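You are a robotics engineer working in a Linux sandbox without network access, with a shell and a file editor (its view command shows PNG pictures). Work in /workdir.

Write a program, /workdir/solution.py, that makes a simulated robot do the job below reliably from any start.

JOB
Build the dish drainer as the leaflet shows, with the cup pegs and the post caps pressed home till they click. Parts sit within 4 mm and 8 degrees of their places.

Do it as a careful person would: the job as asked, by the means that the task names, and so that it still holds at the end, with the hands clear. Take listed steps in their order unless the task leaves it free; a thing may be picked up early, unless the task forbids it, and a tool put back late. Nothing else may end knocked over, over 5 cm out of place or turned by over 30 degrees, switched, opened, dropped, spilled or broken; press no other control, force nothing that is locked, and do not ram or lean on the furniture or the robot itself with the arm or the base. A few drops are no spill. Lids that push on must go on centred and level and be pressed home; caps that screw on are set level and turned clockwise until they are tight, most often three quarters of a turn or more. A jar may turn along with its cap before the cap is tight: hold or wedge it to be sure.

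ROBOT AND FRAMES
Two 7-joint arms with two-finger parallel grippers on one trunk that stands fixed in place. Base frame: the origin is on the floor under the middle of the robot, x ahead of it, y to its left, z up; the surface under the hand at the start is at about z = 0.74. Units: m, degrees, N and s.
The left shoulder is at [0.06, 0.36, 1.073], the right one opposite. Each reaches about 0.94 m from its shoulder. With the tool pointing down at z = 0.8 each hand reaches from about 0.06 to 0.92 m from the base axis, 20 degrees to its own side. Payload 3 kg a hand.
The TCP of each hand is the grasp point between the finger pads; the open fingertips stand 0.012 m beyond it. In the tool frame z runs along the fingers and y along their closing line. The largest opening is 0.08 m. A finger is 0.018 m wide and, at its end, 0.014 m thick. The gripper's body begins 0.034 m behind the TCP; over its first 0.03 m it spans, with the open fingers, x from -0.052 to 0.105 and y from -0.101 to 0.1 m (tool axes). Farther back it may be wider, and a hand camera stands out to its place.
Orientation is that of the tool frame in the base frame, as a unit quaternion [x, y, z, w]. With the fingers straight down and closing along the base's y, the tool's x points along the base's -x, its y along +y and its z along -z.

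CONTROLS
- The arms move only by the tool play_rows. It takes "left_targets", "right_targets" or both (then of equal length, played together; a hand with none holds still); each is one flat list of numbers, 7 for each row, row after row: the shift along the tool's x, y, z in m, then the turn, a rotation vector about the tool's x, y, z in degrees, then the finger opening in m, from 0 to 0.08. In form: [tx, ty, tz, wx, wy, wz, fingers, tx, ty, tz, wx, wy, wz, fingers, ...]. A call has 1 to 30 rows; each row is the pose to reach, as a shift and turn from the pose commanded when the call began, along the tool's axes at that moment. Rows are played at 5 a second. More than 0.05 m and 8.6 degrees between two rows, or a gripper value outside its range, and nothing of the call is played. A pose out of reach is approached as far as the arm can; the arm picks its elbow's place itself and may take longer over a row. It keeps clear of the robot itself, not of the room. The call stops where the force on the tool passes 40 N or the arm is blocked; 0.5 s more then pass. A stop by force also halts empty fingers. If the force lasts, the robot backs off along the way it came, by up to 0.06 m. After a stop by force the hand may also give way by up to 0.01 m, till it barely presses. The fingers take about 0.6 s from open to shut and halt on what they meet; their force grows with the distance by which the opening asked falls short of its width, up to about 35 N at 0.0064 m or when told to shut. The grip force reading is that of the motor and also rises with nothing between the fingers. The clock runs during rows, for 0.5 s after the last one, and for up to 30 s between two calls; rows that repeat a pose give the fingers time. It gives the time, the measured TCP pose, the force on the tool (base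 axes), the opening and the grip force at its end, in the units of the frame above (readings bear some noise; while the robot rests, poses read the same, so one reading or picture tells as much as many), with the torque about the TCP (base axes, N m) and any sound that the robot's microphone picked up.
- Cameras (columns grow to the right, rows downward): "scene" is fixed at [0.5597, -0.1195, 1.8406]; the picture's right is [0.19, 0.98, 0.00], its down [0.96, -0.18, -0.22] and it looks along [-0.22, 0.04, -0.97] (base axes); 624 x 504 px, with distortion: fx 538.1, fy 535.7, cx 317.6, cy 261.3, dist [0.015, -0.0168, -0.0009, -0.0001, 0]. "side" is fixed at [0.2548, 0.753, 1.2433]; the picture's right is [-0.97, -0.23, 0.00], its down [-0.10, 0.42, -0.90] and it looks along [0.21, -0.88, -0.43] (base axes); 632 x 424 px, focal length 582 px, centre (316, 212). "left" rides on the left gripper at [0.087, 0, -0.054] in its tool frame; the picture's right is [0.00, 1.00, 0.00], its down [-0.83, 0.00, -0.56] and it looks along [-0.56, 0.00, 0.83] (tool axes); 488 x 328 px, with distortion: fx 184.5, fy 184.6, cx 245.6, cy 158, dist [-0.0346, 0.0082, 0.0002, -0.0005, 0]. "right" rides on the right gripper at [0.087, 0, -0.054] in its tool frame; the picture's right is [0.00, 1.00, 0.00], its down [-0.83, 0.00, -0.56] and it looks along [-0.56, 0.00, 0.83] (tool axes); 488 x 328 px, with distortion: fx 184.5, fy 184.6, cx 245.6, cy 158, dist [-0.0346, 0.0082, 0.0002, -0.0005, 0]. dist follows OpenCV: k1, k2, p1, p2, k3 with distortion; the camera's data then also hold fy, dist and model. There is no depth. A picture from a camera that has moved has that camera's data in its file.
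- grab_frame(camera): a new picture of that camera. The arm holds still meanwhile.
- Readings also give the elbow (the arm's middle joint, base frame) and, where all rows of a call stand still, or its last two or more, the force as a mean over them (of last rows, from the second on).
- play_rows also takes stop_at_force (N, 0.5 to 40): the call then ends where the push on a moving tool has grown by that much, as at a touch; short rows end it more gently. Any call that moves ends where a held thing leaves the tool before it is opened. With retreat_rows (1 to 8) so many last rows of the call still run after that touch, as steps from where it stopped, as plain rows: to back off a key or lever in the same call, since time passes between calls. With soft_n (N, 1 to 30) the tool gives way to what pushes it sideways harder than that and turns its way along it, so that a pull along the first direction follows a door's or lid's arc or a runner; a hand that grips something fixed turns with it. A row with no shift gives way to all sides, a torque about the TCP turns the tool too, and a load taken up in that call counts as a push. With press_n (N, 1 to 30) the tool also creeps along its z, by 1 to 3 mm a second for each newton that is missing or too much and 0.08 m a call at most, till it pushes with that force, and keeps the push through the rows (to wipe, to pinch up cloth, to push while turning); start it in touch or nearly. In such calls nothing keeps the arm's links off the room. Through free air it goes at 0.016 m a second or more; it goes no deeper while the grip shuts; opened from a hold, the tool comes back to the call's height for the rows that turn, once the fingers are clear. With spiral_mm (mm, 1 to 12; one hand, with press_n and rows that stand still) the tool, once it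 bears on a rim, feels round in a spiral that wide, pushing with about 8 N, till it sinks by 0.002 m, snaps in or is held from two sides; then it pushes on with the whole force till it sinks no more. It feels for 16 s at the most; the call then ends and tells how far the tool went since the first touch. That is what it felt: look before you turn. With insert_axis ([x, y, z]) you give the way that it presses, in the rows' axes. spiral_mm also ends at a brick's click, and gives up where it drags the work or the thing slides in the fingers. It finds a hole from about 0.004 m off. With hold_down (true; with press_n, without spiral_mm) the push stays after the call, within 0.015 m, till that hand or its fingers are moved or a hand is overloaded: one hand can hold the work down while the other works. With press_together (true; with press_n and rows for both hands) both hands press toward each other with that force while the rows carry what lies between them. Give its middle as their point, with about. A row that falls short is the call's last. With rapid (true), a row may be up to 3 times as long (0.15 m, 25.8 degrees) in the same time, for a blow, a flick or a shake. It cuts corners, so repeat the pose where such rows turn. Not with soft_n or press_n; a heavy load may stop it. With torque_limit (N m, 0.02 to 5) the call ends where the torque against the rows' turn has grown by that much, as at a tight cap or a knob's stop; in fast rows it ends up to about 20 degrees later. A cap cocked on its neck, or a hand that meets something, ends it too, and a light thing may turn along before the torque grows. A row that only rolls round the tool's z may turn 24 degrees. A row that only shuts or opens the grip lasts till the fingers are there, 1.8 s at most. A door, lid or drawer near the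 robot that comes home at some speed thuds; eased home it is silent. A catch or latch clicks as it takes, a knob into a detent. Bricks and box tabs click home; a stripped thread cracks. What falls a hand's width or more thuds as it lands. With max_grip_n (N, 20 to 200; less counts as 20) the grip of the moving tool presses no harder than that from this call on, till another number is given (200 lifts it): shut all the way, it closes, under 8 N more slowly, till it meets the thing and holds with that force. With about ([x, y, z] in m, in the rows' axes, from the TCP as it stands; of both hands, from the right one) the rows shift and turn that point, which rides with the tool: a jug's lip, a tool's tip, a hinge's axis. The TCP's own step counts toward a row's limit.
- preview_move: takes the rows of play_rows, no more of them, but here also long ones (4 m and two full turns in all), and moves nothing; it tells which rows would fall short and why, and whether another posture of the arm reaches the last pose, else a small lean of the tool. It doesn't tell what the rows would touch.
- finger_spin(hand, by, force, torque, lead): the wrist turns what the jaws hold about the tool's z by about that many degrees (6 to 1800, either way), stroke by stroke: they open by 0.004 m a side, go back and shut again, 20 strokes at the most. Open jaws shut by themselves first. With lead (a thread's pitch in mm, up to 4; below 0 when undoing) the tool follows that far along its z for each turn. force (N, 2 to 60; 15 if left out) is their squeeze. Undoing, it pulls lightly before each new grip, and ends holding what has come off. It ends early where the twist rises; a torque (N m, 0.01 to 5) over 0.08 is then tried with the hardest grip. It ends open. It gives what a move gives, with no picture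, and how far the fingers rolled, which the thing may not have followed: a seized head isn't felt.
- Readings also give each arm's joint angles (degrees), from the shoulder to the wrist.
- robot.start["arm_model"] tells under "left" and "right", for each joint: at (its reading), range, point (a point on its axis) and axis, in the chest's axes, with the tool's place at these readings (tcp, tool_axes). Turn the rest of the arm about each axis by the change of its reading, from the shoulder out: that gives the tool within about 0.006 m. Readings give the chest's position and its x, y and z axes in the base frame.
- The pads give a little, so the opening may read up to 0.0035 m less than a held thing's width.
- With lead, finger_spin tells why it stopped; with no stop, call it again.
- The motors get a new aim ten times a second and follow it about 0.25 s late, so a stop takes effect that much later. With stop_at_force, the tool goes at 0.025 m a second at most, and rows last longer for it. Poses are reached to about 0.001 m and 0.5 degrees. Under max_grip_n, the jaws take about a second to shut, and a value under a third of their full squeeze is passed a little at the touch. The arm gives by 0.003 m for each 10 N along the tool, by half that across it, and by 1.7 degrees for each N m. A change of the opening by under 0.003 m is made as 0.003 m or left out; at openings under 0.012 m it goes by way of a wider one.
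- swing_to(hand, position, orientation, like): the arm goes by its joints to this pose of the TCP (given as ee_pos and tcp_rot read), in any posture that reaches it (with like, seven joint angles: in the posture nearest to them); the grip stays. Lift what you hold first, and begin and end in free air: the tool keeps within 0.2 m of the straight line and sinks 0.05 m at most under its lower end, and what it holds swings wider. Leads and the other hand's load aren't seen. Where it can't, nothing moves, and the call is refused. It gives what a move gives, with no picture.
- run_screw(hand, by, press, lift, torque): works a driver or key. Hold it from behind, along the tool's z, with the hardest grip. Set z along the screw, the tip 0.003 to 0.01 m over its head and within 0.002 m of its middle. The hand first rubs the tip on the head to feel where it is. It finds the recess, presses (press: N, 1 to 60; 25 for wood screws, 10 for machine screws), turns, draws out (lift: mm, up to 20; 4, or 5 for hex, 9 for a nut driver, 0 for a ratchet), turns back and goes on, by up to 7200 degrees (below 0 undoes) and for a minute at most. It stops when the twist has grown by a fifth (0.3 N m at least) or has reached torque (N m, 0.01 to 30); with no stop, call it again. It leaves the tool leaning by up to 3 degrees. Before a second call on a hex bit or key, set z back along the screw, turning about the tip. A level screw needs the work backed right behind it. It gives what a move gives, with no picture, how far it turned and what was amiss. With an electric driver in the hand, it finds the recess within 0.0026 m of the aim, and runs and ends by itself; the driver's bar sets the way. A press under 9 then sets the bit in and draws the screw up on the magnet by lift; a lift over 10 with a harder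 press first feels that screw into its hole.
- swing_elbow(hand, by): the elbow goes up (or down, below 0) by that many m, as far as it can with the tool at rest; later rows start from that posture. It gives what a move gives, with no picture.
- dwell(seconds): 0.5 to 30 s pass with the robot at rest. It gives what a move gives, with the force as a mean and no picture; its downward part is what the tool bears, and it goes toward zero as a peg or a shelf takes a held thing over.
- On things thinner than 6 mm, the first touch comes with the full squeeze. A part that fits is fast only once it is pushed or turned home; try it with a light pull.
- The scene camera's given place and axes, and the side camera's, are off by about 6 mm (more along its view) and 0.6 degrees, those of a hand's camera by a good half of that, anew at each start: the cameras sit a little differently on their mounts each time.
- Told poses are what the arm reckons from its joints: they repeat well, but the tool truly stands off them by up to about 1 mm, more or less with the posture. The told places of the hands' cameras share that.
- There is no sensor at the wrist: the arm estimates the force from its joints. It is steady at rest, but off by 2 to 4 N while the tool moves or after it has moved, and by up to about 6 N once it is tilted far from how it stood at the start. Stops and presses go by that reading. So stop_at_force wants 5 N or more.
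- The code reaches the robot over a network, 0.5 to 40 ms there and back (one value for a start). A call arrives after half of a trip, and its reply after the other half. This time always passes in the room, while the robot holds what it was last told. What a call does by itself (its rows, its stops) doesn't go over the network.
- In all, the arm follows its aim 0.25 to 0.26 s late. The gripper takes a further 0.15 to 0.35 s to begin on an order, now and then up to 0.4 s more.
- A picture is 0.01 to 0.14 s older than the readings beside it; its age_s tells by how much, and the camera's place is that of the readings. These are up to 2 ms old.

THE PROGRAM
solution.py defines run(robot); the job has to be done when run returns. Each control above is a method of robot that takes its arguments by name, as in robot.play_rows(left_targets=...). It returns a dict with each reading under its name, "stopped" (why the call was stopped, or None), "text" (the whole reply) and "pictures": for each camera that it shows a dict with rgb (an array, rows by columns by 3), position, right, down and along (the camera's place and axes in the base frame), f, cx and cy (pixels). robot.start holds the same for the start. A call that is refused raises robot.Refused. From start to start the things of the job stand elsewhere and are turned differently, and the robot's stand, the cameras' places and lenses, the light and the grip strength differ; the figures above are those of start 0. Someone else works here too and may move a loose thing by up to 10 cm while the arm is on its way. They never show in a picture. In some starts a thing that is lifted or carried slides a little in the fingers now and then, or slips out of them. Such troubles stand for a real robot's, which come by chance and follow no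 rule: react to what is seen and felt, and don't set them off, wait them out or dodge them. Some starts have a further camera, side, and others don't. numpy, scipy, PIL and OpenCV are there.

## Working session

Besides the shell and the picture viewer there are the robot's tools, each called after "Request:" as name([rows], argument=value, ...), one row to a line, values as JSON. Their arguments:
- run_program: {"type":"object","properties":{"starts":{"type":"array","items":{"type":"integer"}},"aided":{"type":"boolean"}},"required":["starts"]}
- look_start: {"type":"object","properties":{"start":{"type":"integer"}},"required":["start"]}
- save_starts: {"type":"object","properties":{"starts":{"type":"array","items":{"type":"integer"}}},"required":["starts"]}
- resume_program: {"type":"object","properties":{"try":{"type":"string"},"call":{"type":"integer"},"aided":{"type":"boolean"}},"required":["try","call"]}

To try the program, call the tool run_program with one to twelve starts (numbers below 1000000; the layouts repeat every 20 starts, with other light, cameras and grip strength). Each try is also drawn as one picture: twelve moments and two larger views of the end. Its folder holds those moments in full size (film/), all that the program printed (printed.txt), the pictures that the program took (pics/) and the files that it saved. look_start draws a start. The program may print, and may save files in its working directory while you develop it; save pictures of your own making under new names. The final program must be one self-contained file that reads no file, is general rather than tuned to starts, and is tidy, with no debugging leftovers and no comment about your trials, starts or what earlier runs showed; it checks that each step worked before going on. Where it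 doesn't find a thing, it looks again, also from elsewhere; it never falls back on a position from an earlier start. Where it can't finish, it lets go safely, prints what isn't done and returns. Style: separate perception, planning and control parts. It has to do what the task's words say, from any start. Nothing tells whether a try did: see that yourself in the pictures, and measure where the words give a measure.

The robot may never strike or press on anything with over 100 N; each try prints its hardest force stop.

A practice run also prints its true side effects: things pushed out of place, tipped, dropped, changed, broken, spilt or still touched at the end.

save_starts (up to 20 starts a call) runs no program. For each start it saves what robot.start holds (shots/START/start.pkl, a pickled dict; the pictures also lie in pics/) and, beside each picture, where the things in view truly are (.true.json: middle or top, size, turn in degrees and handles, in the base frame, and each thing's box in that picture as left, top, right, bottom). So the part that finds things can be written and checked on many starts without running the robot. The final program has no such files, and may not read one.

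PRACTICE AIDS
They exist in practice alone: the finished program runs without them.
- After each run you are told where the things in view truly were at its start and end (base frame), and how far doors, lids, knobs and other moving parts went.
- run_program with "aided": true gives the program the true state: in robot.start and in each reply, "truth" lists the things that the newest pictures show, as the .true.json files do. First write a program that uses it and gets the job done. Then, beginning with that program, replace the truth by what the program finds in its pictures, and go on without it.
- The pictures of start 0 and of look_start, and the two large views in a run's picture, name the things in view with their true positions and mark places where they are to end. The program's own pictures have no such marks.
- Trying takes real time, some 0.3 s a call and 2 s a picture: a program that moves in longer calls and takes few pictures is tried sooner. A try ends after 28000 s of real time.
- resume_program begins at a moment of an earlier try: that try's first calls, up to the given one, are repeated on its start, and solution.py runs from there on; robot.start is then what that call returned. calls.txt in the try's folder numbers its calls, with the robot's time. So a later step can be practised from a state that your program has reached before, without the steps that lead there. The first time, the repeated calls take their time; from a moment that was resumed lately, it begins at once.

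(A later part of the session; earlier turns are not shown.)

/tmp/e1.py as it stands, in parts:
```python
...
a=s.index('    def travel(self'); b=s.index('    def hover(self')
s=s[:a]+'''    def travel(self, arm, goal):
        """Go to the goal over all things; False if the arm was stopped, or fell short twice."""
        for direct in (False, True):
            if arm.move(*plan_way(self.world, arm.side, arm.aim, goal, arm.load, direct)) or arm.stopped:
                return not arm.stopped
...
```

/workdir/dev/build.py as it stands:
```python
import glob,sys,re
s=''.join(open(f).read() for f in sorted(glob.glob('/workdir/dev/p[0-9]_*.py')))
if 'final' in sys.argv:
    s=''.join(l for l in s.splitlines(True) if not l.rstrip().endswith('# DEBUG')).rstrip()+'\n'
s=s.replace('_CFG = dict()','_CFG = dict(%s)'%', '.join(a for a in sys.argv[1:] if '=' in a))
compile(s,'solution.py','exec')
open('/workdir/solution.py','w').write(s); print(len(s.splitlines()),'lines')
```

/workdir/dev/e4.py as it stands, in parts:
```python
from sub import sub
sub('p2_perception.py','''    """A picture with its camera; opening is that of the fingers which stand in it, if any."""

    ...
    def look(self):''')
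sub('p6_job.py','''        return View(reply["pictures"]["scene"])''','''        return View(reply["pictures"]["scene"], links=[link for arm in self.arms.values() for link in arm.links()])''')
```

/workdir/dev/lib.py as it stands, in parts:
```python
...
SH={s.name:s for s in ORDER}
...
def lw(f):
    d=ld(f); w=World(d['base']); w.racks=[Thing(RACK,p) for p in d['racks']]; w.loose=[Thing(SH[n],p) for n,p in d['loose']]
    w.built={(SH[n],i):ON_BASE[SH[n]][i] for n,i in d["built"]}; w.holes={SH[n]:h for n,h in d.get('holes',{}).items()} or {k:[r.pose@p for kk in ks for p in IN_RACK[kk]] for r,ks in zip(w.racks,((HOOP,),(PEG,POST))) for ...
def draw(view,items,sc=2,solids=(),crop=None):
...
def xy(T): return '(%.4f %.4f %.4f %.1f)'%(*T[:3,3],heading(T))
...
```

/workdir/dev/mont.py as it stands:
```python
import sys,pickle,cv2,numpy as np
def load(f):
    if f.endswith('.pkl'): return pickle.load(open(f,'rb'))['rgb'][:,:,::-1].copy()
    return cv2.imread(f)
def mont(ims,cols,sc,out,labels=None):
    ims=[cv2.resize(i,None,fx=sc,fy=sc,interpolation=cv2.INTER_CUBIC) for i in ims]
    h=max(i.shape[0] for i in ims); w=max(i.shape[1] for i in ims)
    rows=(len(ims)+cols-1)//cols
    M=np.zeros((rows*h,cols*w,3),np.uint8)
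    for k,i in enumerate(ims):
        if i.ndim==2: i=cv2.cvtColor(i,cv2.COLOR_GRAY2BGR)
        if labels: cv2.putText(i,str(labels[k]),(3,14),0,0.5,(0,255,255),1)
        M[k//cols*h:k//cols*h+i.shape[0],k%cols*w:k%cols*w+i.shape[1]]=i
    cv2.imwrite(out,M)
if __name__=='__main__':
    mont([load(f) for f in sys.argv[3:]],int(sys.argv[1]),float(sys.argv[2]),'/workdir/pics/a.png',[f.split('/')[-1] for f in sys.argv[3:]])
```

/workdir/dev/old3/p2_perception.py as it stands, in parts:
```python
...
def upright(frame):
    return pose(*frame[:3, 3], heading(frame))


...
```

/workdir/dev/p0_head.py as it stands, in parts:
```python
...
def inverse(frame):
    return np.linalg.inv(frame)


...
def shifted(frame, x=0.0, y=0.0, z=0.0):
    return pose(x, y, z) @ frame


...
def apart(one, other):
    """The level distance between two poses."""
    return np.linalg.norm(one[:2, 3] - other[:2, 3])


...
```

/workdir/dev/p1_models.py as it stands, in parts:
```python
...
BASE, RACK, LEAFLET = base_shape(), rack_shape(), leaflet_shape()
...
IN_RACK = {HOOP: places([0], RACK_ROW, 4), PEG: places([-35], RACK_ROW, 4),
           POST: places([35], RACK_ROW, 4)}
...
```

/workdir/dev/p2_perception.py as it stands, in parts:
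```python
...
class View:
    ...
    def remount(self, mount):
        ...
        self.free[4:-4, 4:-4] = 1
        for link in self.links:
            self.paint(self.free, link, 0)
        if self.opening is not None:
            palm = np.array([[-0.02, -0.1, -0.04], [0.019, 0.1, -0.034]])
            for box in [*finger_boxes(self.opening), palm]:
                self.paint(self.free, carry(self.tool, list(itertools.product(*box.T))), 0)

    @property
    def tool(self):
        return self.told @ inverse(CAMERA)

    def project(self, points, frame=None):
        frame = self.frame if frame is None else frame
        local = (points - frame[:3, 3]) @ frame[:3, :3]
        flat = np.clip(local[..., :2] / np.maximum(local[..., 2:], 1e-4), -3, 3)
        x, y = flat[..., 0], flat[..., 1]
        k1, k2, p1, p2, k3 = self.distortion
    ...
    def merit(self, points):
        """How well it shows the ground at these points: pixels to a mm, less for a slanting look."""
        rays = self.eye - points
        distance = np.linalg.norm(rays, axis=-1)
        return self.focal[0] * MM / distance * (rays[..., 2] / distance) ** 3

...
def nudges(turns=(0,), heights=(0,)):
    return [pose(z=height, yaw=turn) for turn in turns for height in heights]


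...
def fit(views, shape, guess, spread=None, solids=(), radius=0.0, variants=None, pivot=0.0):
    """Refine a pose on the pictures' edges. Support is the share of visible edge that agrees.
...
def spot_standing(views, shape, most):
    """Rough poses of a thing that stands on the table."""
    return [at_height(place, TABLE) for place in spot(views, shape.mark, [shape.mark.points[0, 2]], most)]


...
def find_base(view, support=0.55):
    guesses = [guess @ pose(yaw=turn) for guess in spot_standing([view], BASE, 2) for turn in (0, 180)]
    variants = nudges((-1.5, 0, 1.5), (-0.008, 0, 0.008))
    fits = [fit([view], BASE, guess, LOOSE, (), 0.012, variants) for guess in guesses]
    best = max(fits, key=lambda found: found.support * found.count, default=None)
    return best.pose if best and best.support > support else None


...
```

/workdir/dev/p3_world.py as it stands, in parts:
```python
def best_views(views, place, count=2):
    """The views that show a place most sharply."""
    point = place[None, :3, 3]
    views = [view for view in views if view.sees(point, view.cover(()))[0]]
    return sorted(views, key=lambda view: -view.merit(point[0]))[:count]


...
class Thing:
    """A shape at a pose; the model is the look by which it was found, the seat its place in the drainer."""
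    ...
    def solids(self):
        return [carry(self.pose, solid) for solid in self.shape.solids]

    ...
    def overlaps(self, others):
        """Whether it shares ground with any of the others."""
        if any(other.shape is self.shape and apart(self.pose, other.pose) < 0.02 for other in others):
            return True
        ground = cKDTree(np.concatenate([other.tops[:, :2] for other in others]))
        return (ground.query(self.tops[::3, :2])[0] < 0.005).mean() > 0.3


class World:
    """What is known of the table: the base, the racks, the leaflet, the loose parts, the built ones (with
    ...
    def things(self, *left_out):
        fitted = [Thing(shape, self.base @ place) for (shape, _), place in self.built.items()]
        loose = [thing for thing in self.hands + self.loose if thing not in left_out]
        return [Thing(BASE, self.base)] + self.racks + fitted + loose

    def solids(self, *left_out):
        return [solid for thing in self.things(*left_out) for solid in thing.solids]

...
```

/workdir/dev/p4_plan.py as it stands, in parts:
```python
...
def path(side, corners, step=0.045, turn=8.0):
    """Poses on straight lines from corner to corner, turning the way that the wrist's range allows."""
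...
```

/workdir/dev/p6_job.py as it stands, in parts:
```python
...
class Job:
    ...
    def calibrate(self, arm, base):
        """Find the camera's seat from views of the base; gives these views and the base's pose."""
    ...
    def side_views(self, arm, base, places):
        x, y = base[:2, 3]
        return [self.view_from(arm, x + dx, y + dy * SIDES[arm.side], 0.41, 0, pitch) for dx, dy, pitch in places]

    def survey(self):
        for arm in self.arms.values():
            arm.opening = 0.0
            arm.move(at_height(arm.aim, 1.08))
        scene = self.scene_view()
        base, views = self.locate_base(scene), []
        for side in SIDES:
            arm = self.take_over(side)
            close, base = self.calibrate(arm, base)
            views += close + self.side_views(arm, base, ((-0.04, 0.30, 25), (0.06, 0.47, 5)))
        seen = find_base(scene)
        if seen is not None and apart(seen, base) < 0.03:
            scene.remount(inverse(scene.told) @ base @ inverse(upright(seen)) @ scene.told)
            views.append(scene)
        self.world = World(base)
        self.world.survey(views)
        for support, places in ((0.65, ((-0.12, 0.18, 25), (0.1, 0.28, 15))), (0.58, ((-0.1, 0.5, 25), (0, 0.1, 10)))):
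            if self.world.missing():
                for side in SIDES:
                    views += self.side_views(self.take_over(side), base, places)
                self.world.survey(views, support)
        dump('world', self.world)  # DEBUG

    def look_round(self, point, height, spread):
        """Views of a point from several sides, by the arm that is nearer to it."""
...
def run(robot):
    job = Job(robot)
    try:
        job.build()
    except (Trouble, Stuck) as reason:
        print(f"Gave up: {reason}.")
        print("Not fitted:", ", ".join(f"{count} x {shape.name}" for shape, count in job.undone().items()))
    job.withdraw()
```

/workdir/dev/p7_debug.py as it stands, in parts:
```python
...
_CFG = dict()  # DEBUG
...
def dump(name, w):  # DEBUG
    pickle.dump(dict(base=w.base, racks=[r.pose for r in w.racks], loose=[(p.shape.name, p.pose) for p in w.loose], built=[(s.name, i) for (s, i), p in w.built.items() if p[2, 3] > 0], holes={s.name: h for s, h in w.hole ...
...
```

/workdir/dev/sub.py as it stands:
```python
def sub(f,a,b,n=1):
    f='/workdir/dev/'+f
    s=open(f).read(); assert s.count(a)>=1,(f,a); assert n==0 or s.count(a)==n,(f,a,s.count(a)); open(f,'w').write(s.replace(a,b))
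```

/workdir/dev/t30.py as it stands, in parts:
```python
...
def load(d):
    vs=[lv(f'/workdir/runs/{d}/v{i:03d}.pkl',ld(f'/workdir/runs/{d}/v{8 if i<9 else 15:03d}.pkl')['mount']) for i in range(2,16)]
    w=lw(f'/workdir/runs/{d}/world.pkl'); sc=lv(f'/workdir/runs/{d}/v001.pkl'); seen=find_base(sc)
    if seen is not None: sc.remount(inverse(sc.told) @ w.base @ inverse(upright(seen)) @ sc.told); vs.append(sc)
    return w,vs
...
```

View /workdir/pics/a.png

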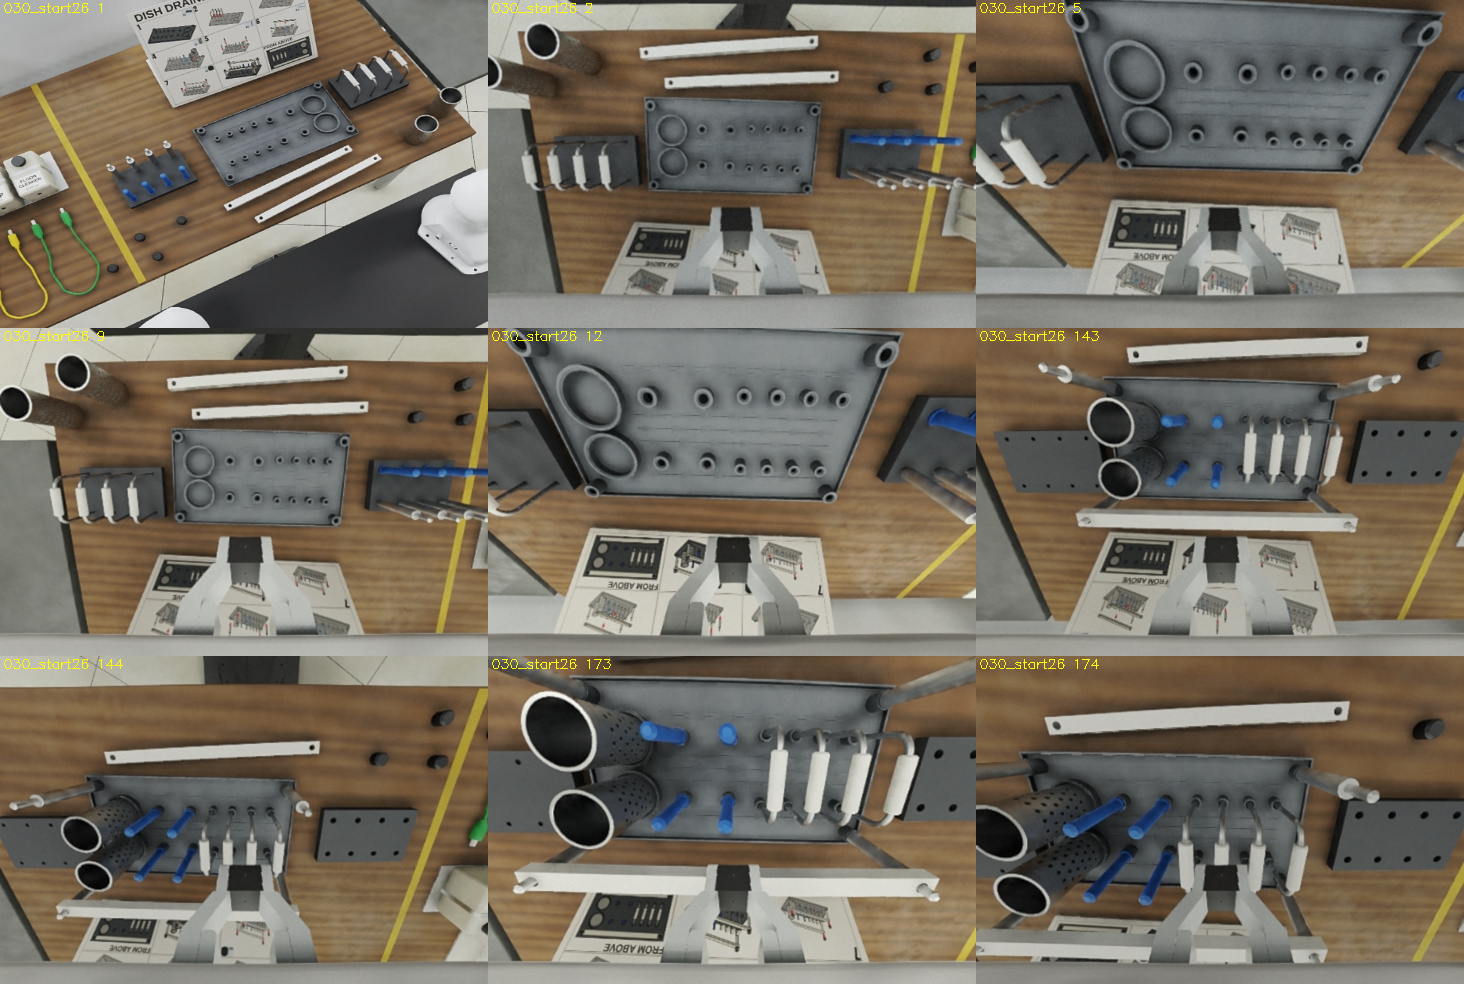

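```bash
cd /workdir/dev; cat t24.py; cat > t37.py <<'E'
from lib import *
from t30 import load
d=sys.argv[1]; w0,vs=load(d); sh=SH[sys.argv[2]]
w=World(w0.base); w.table=w0.table; w.racks=w0.racks; w.loose=[p for p in w0.loose if p.shape in IN_RACK]
for g in spot_standing(vs,sh,8):
    near=best_views(vs,shifted(g,z=sh.height))
    f=fit(near,sh,g,None,w.solids(),.006,nudges((-1.5,0,1.5)) if sh.symmetry else nudges())
    print(xy(g),xy(f.pose),round(f.support,2),f.count,[vs.index(v) for v in near],Thing(sh,g).overlaps(w.things()))
E
python3 t37.py 030_start26 'side rail'
```

```text
from lib import *
import time
note=lambda *a:None
for d in sorted([x for a in sys.argv[1:] for x in glob.glob('/workdir/runs/'+a)]):
    try: w=lw(d+'/world.pkl')
    except Exception: continue
    if len(w.loose)<20: print(d,len(w.loose))
    old=[lv(f'{d}/v{i:03d}.pkl',ld(f'{d}/v{8 if i<9 else 15:03d}.pkl')['mount']) for i in range(2,16)]
    t0=time.time(); racks=[r.pose for r in w.racks]; loose=w.loose
    w2=World(w.base); pass
    e=0
    w.survey(old); s=''
    for k in range(6):
        m=plan_clearing(w)
        if not m: break
        s+=' %s %s->%s'%(m[0].part.shape.name[5:],np.round(m[0].part.pose[:2,3],3),np.round(m[1][:2,3],3)); w=w.changed([m[0].part],[Thing(m[0].part.shape,m[1])])
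    cs=[]
    for sh in ORDER:
        c=[]
        for i in range(len(ON_BASE[sh])):
            p=plan_move(w,w.parts(sh),w.slot(sh,i)); c.append(p.cost if p else np.inf)
            if p: w.loose.remove(p.part)
            w.built[sh,i]=ON_BASE[sh][i]
        cs.append('%.0f'%max(c))
    print(d[-11:],e,s,cs,'%.0fs'%(time.time()-t0),flush=True)
(0.3480 -0.0840 0.7400 2.0) (0.3479 -0.0863 0.7400 3.0) 0.46 358 [14, 4] False
(0.2840 -0.1320 0.7400 4.0) (0.2863 -0.1331 0.7400 4.2) 0.83 436 [14, 7] False
(0.2800 -0.0680 0.7400 4.0) (0.2798 -0.0671 0.7400 4.3) 0.37 436 [14, 0] False
(0.4240 0.3480 0.7400 -90.0) (0.4235 0.3457 0.7400 -89.7) 0.34 436 [14, 5] False
(0.6760 0.3480 0.7400 -90.0) (0.6794 0.3505 0.7400 -89.8) 0.5 431 [6, 14] False
(0.7120 0.3480 0.7400 -90.0) (0.7122 0.3507 0.7400 -89.8) 0.51 431 [6, 14] False
(0.7440 0.3480 0.7400 -90.0) (0.7457 0.3508 0.7400 -89.8) 0.52 420 [6, 14] False
(0.6800 -0.1560 0.7400 -2.0) (0.6877 -0.1528 0.7400 -4.1) 0.26 364 [14, 11] False
```

```bash
cd /workdir/dev; cat >> t37.py <<'E'
g=spot_standing(vs,sh,8)[0]; near=best_views(vs,shifted(g,z=sh.height),4)
print([ (vs.index(v),round(float(v.merit(g[:3,3])),3)) for v in best_views(vs,g,20)])
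f=fit(near[:2],sh,g,None,w.solids(),.006,nudges((-1.5,0,1.5)))
ims=[cv2.resize(draw(v,[(sh,f.pose),(BASE,w.base)],2,w.solids()),(976,656)) for v in near[:2]]
cv2.imwrite('/workdir/pics/a.png',np.hstack(ims))
for v in best_views(vs,g,20): f=fit([v],sh,g,None,w.solids(),.006,nudges((-1.5,0,1.5))); print(vs.index(v),xy(f.pose),round(f.support,2),f.count)
E
python3 t37.py 030_start26 'side rail' | tail -n +9
```

```text
[(14, 0.45), (4, 0.416), (1, 0.408), (0, 0.401), (7, 0.392), (11, 0.287), (5, 0.214), (12, 0.146)]
14 (0.3480 -0.0864 0.7400 3.0) 0.68 218
4 (0.3456 -0.0850 0.7400 2.7) 1.0 140
1 (0.3464 -0.0857 0.7400 2.6) 1.0 141
0 (0.3458 -0.0849 0.7400 2.6) 0.83 218
7 (0.3476 -0.0860 0.7400 2.7) 0.8 218
11 (0.3479 -0.0859 0.7400 2.7) 1.0 171
5 (0.3461 -0.0851 0.7400 2.7) 0.7 218
12 (0.3453 -0.0863 0.7400 2.9) 0.81 192
```

View /workdir/pics/a.png

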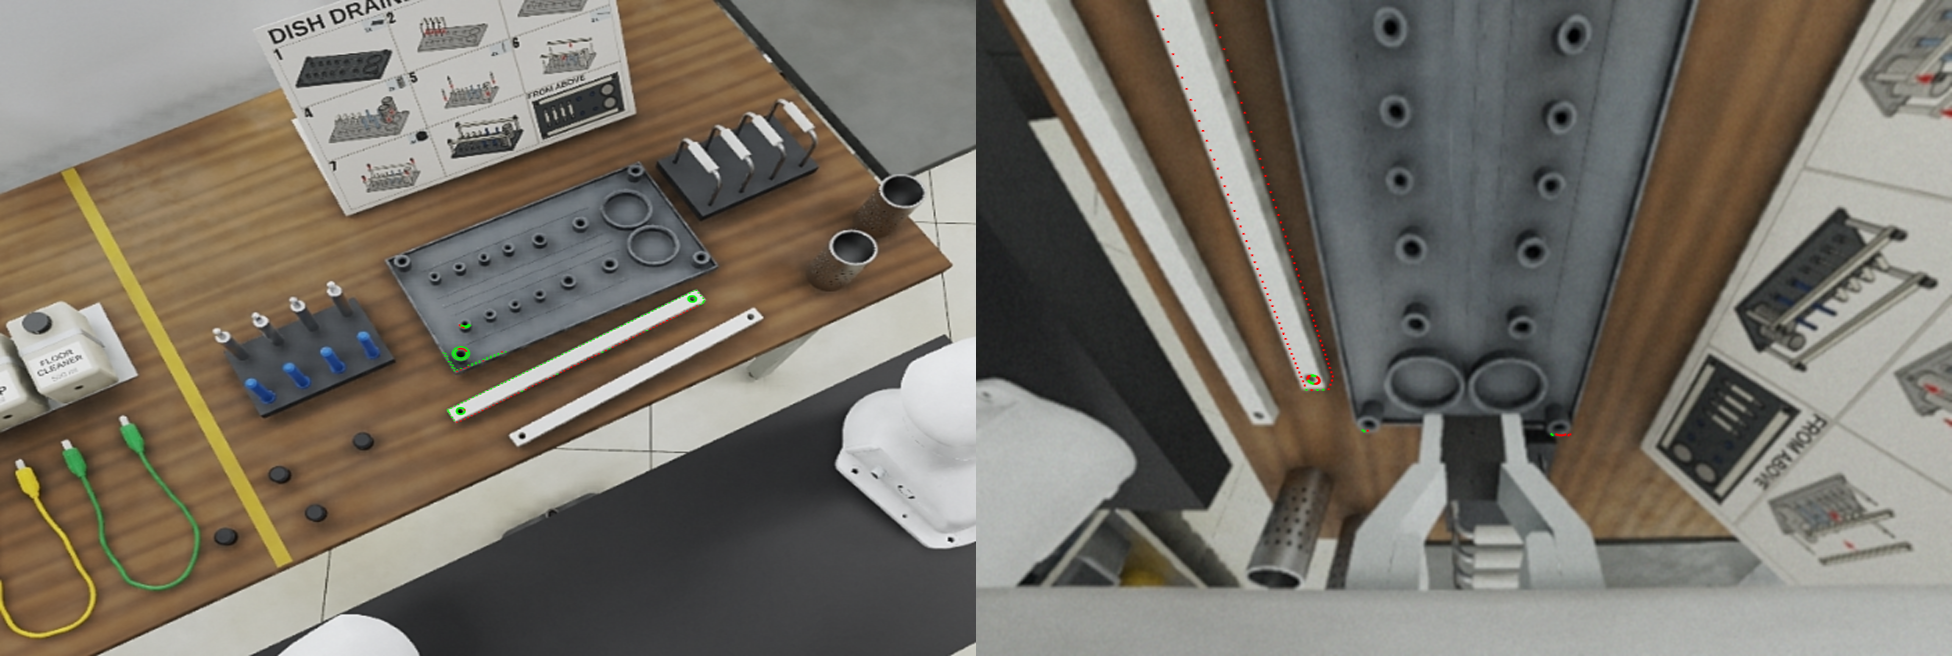

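```bash
cd /workdir/dev; grep calibrated ../runs/030_start*/log.txt | cut -c13-140; cat > /tmp/t.py <<'E'
import sys; sys.path.insert(0,'/workdir/dev')
from lib import *
w=lw('/workdir/runs/030_start26/d142.pkl'); c=w.clutter; print(c[np.linalg.norm(c[:,:2]-(.347,-.086),axis=1)<.03])
E
python3 /tmp/t.py
```

```text
start20/log.txt:006 calibrated left [-0 -0 -0.01 -0.1 0.48 -0.14] (0.4975 -0.1042 0.7422 -1.0)
start20/log.txt:013 calibrated right [-0 -0 0 -0.06 0.18 -0.23] (0.4988 -0.1038 0.7415 -1.2)
start21/log.txt:006 calibrated left [0 0 -0 -0.22 0.32 -0.16] (0.4975 -0.2565 0.7412 -5.5)
start21/log.txt:013 calibrated right [0 -0 -0 -0.11 0.41 -0.31] (0.4980 -0.2546 0.7408 -5.4)
start22/log.txt:006 calibrated left [-0 0 -0 -0.26 -0.19 -0.15] (0.5005 -0.1548 0.7413 5.0)
start22/log.txt:013 calibrated right [-0 -0 0 0.17 0.3 -0.5] (0.5001 -0.1571 0.7400 4.8)
start23/log.txt:006 calibrated left [-0 0 -0.01 0.24 0.24 -0.06] (0.5352 -0.0776 0.7402 -2.0)
start23/log.txt:013 calibrated right [0 0 -0 0.13 -0.03 -0.03] (0.5344 -0.0770 0.7408 -2.1)
start24/log.txt:006 calibrated left [-0 0 0 -0.1 0.26 -0.25] (0.5128 -0.1835 0.7398 -0.7)
start24/log.txt:013 calibrated right [-0 0 -0 0.37 -0.15 0.17] (0.5136 -0.1826 0.7397 -0.8)
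start25/log.txt:006 calibrated left [0 0 -0 -0.18 0.34 -0.05] (0.4943 -0.1569 0.7397 0.8)
start25/log.txt:013 calibrated right [0 -0 -0 -0.34 -0.16 0.18] (0.4953 -0.1561 0.7397 0.7)
start26/log.txt:006 calibrated left [-0 0 -0.01 -0.37 0.25 -0.32] (0.4867 -0.1255 0.7399 -1.4)
start26/log.txt:013 calibrated right [0 0 -0 0.03 0.12 -0.35] (0.4886 -0.1262 0.7405 -1.3)
start27/log.txt:006 calibrated left [-0 -0 0 -0.13 0.36 -0.17] (0.4970 -0.0962 0.7404 5.5)
start27/log.txt:013 calibrated right [0 0 -0.01 -0.1 0.34 -0.25] (0.4978 -0.0963 0.7398 5.5)
start28/log.txt:006 calibrated left [0 0 0 0.27 0.12 -0.31] (0.5977 -0.0529 0.7415 -4.9)
start28/log.txt:013 calibrated right [0 0 0 0.53 0.42 0.02] (0.5978 -0.0536 0.7409 -4.9)
start29/log.txt:006 calibrated left [-0 -0 -0 -0.09 -0.04 -0.15] (0.5281 -0.2461 0.7391 -1.5)
start29/log.txt:013 calibrated right [-0 0 -0 -0.39 0.51 0.1] (0.5275 -0.2482 0.7412 -1.3)
start30/log.txt:006 calibrated left [-0 -0 -0 -0.09 0.51 -0.27] (0.5509 -0.1604 0.7412 3.7)
start30/log.txt:013 calibrated right [-0 0 -0 -0.15 -0.23 0.02] (0.5500 -0.1616 0.7405 3.8)
start31/log.txt:006 calibrated left [0 -0 -0 0.02 0.05 -0.12] (0.5365 -0.1995 0.7398 1.2)
start31/log.txt:013 calibrated right [-0 0 -0.01 -0.11 -0.01 -0.04] (0.5357 -0.1984 0.7406 1.2)
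[[ 0.35 -0.11  0.78]
 [ 0.35 -0.1   0.78]
 [ 0.35 -0.09  0.78]
 [ 0.35 -0.08  0.78]
 [ 0.35 -0.07  0.78]
 [ 0.35 -0.06  0.78]]
```

```bash
cd /workdir/dev; python3 - <<'E'
from sub import sub
sub('p2_perception.py','''    @property
    def tool(self):''','''    def align(self, seen, place):
        """Move the camera so that a thing, which it saw at one pose, shows at the other."""
        self.remount(inverse(self.told) @ place @ inverse(seen) @ self.frame)

    @property
    def tool(self):''')
sub('p6_job.py','''            close, base = self.calibrate(arm, base)
            views += close + self.side_views(arm, base, ((-0.04, 0.30, 25), (0.06, 0.47, 5)))
        seen = find_base(scene)
        if seen is not None and apart(seen, base) < 0.03:
            scene.remount(inverse(scene.told) @ base @ inverse(upright(seen)) @ scene.told)
            views.append(scene)
''','''            close, seen = self.calibrate(arm, base)
            for view in views:
                view.align(base, seen)
            base = seen
            views += close + self.side_views(arm, base, ((-0.04, 0.30, 25), (0.06, 0.47, 5)))
        seen = find_base(scene)
        if seen is not None and apart(seen, base) < 0.03:
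            scene.align(upright(seen), base)
            views.append(scene)
''')
sub('p6_job.py','''        dump('world', self.world)  # DEBUG
''','''        dump('world', self.world)  # DEBUG
        if _CFG.get('only'): raise SystemExit  # DEBUG
''')
sub('p6_job.py','''    except (Trouble, Stuck) as reason:''','''    except SystemExit: return  # DEBUG
    except (Trouble, Stuck) as reason:''')
E
cd ..; python3 dev/build.py only=1
```

```text
2515 lines
```

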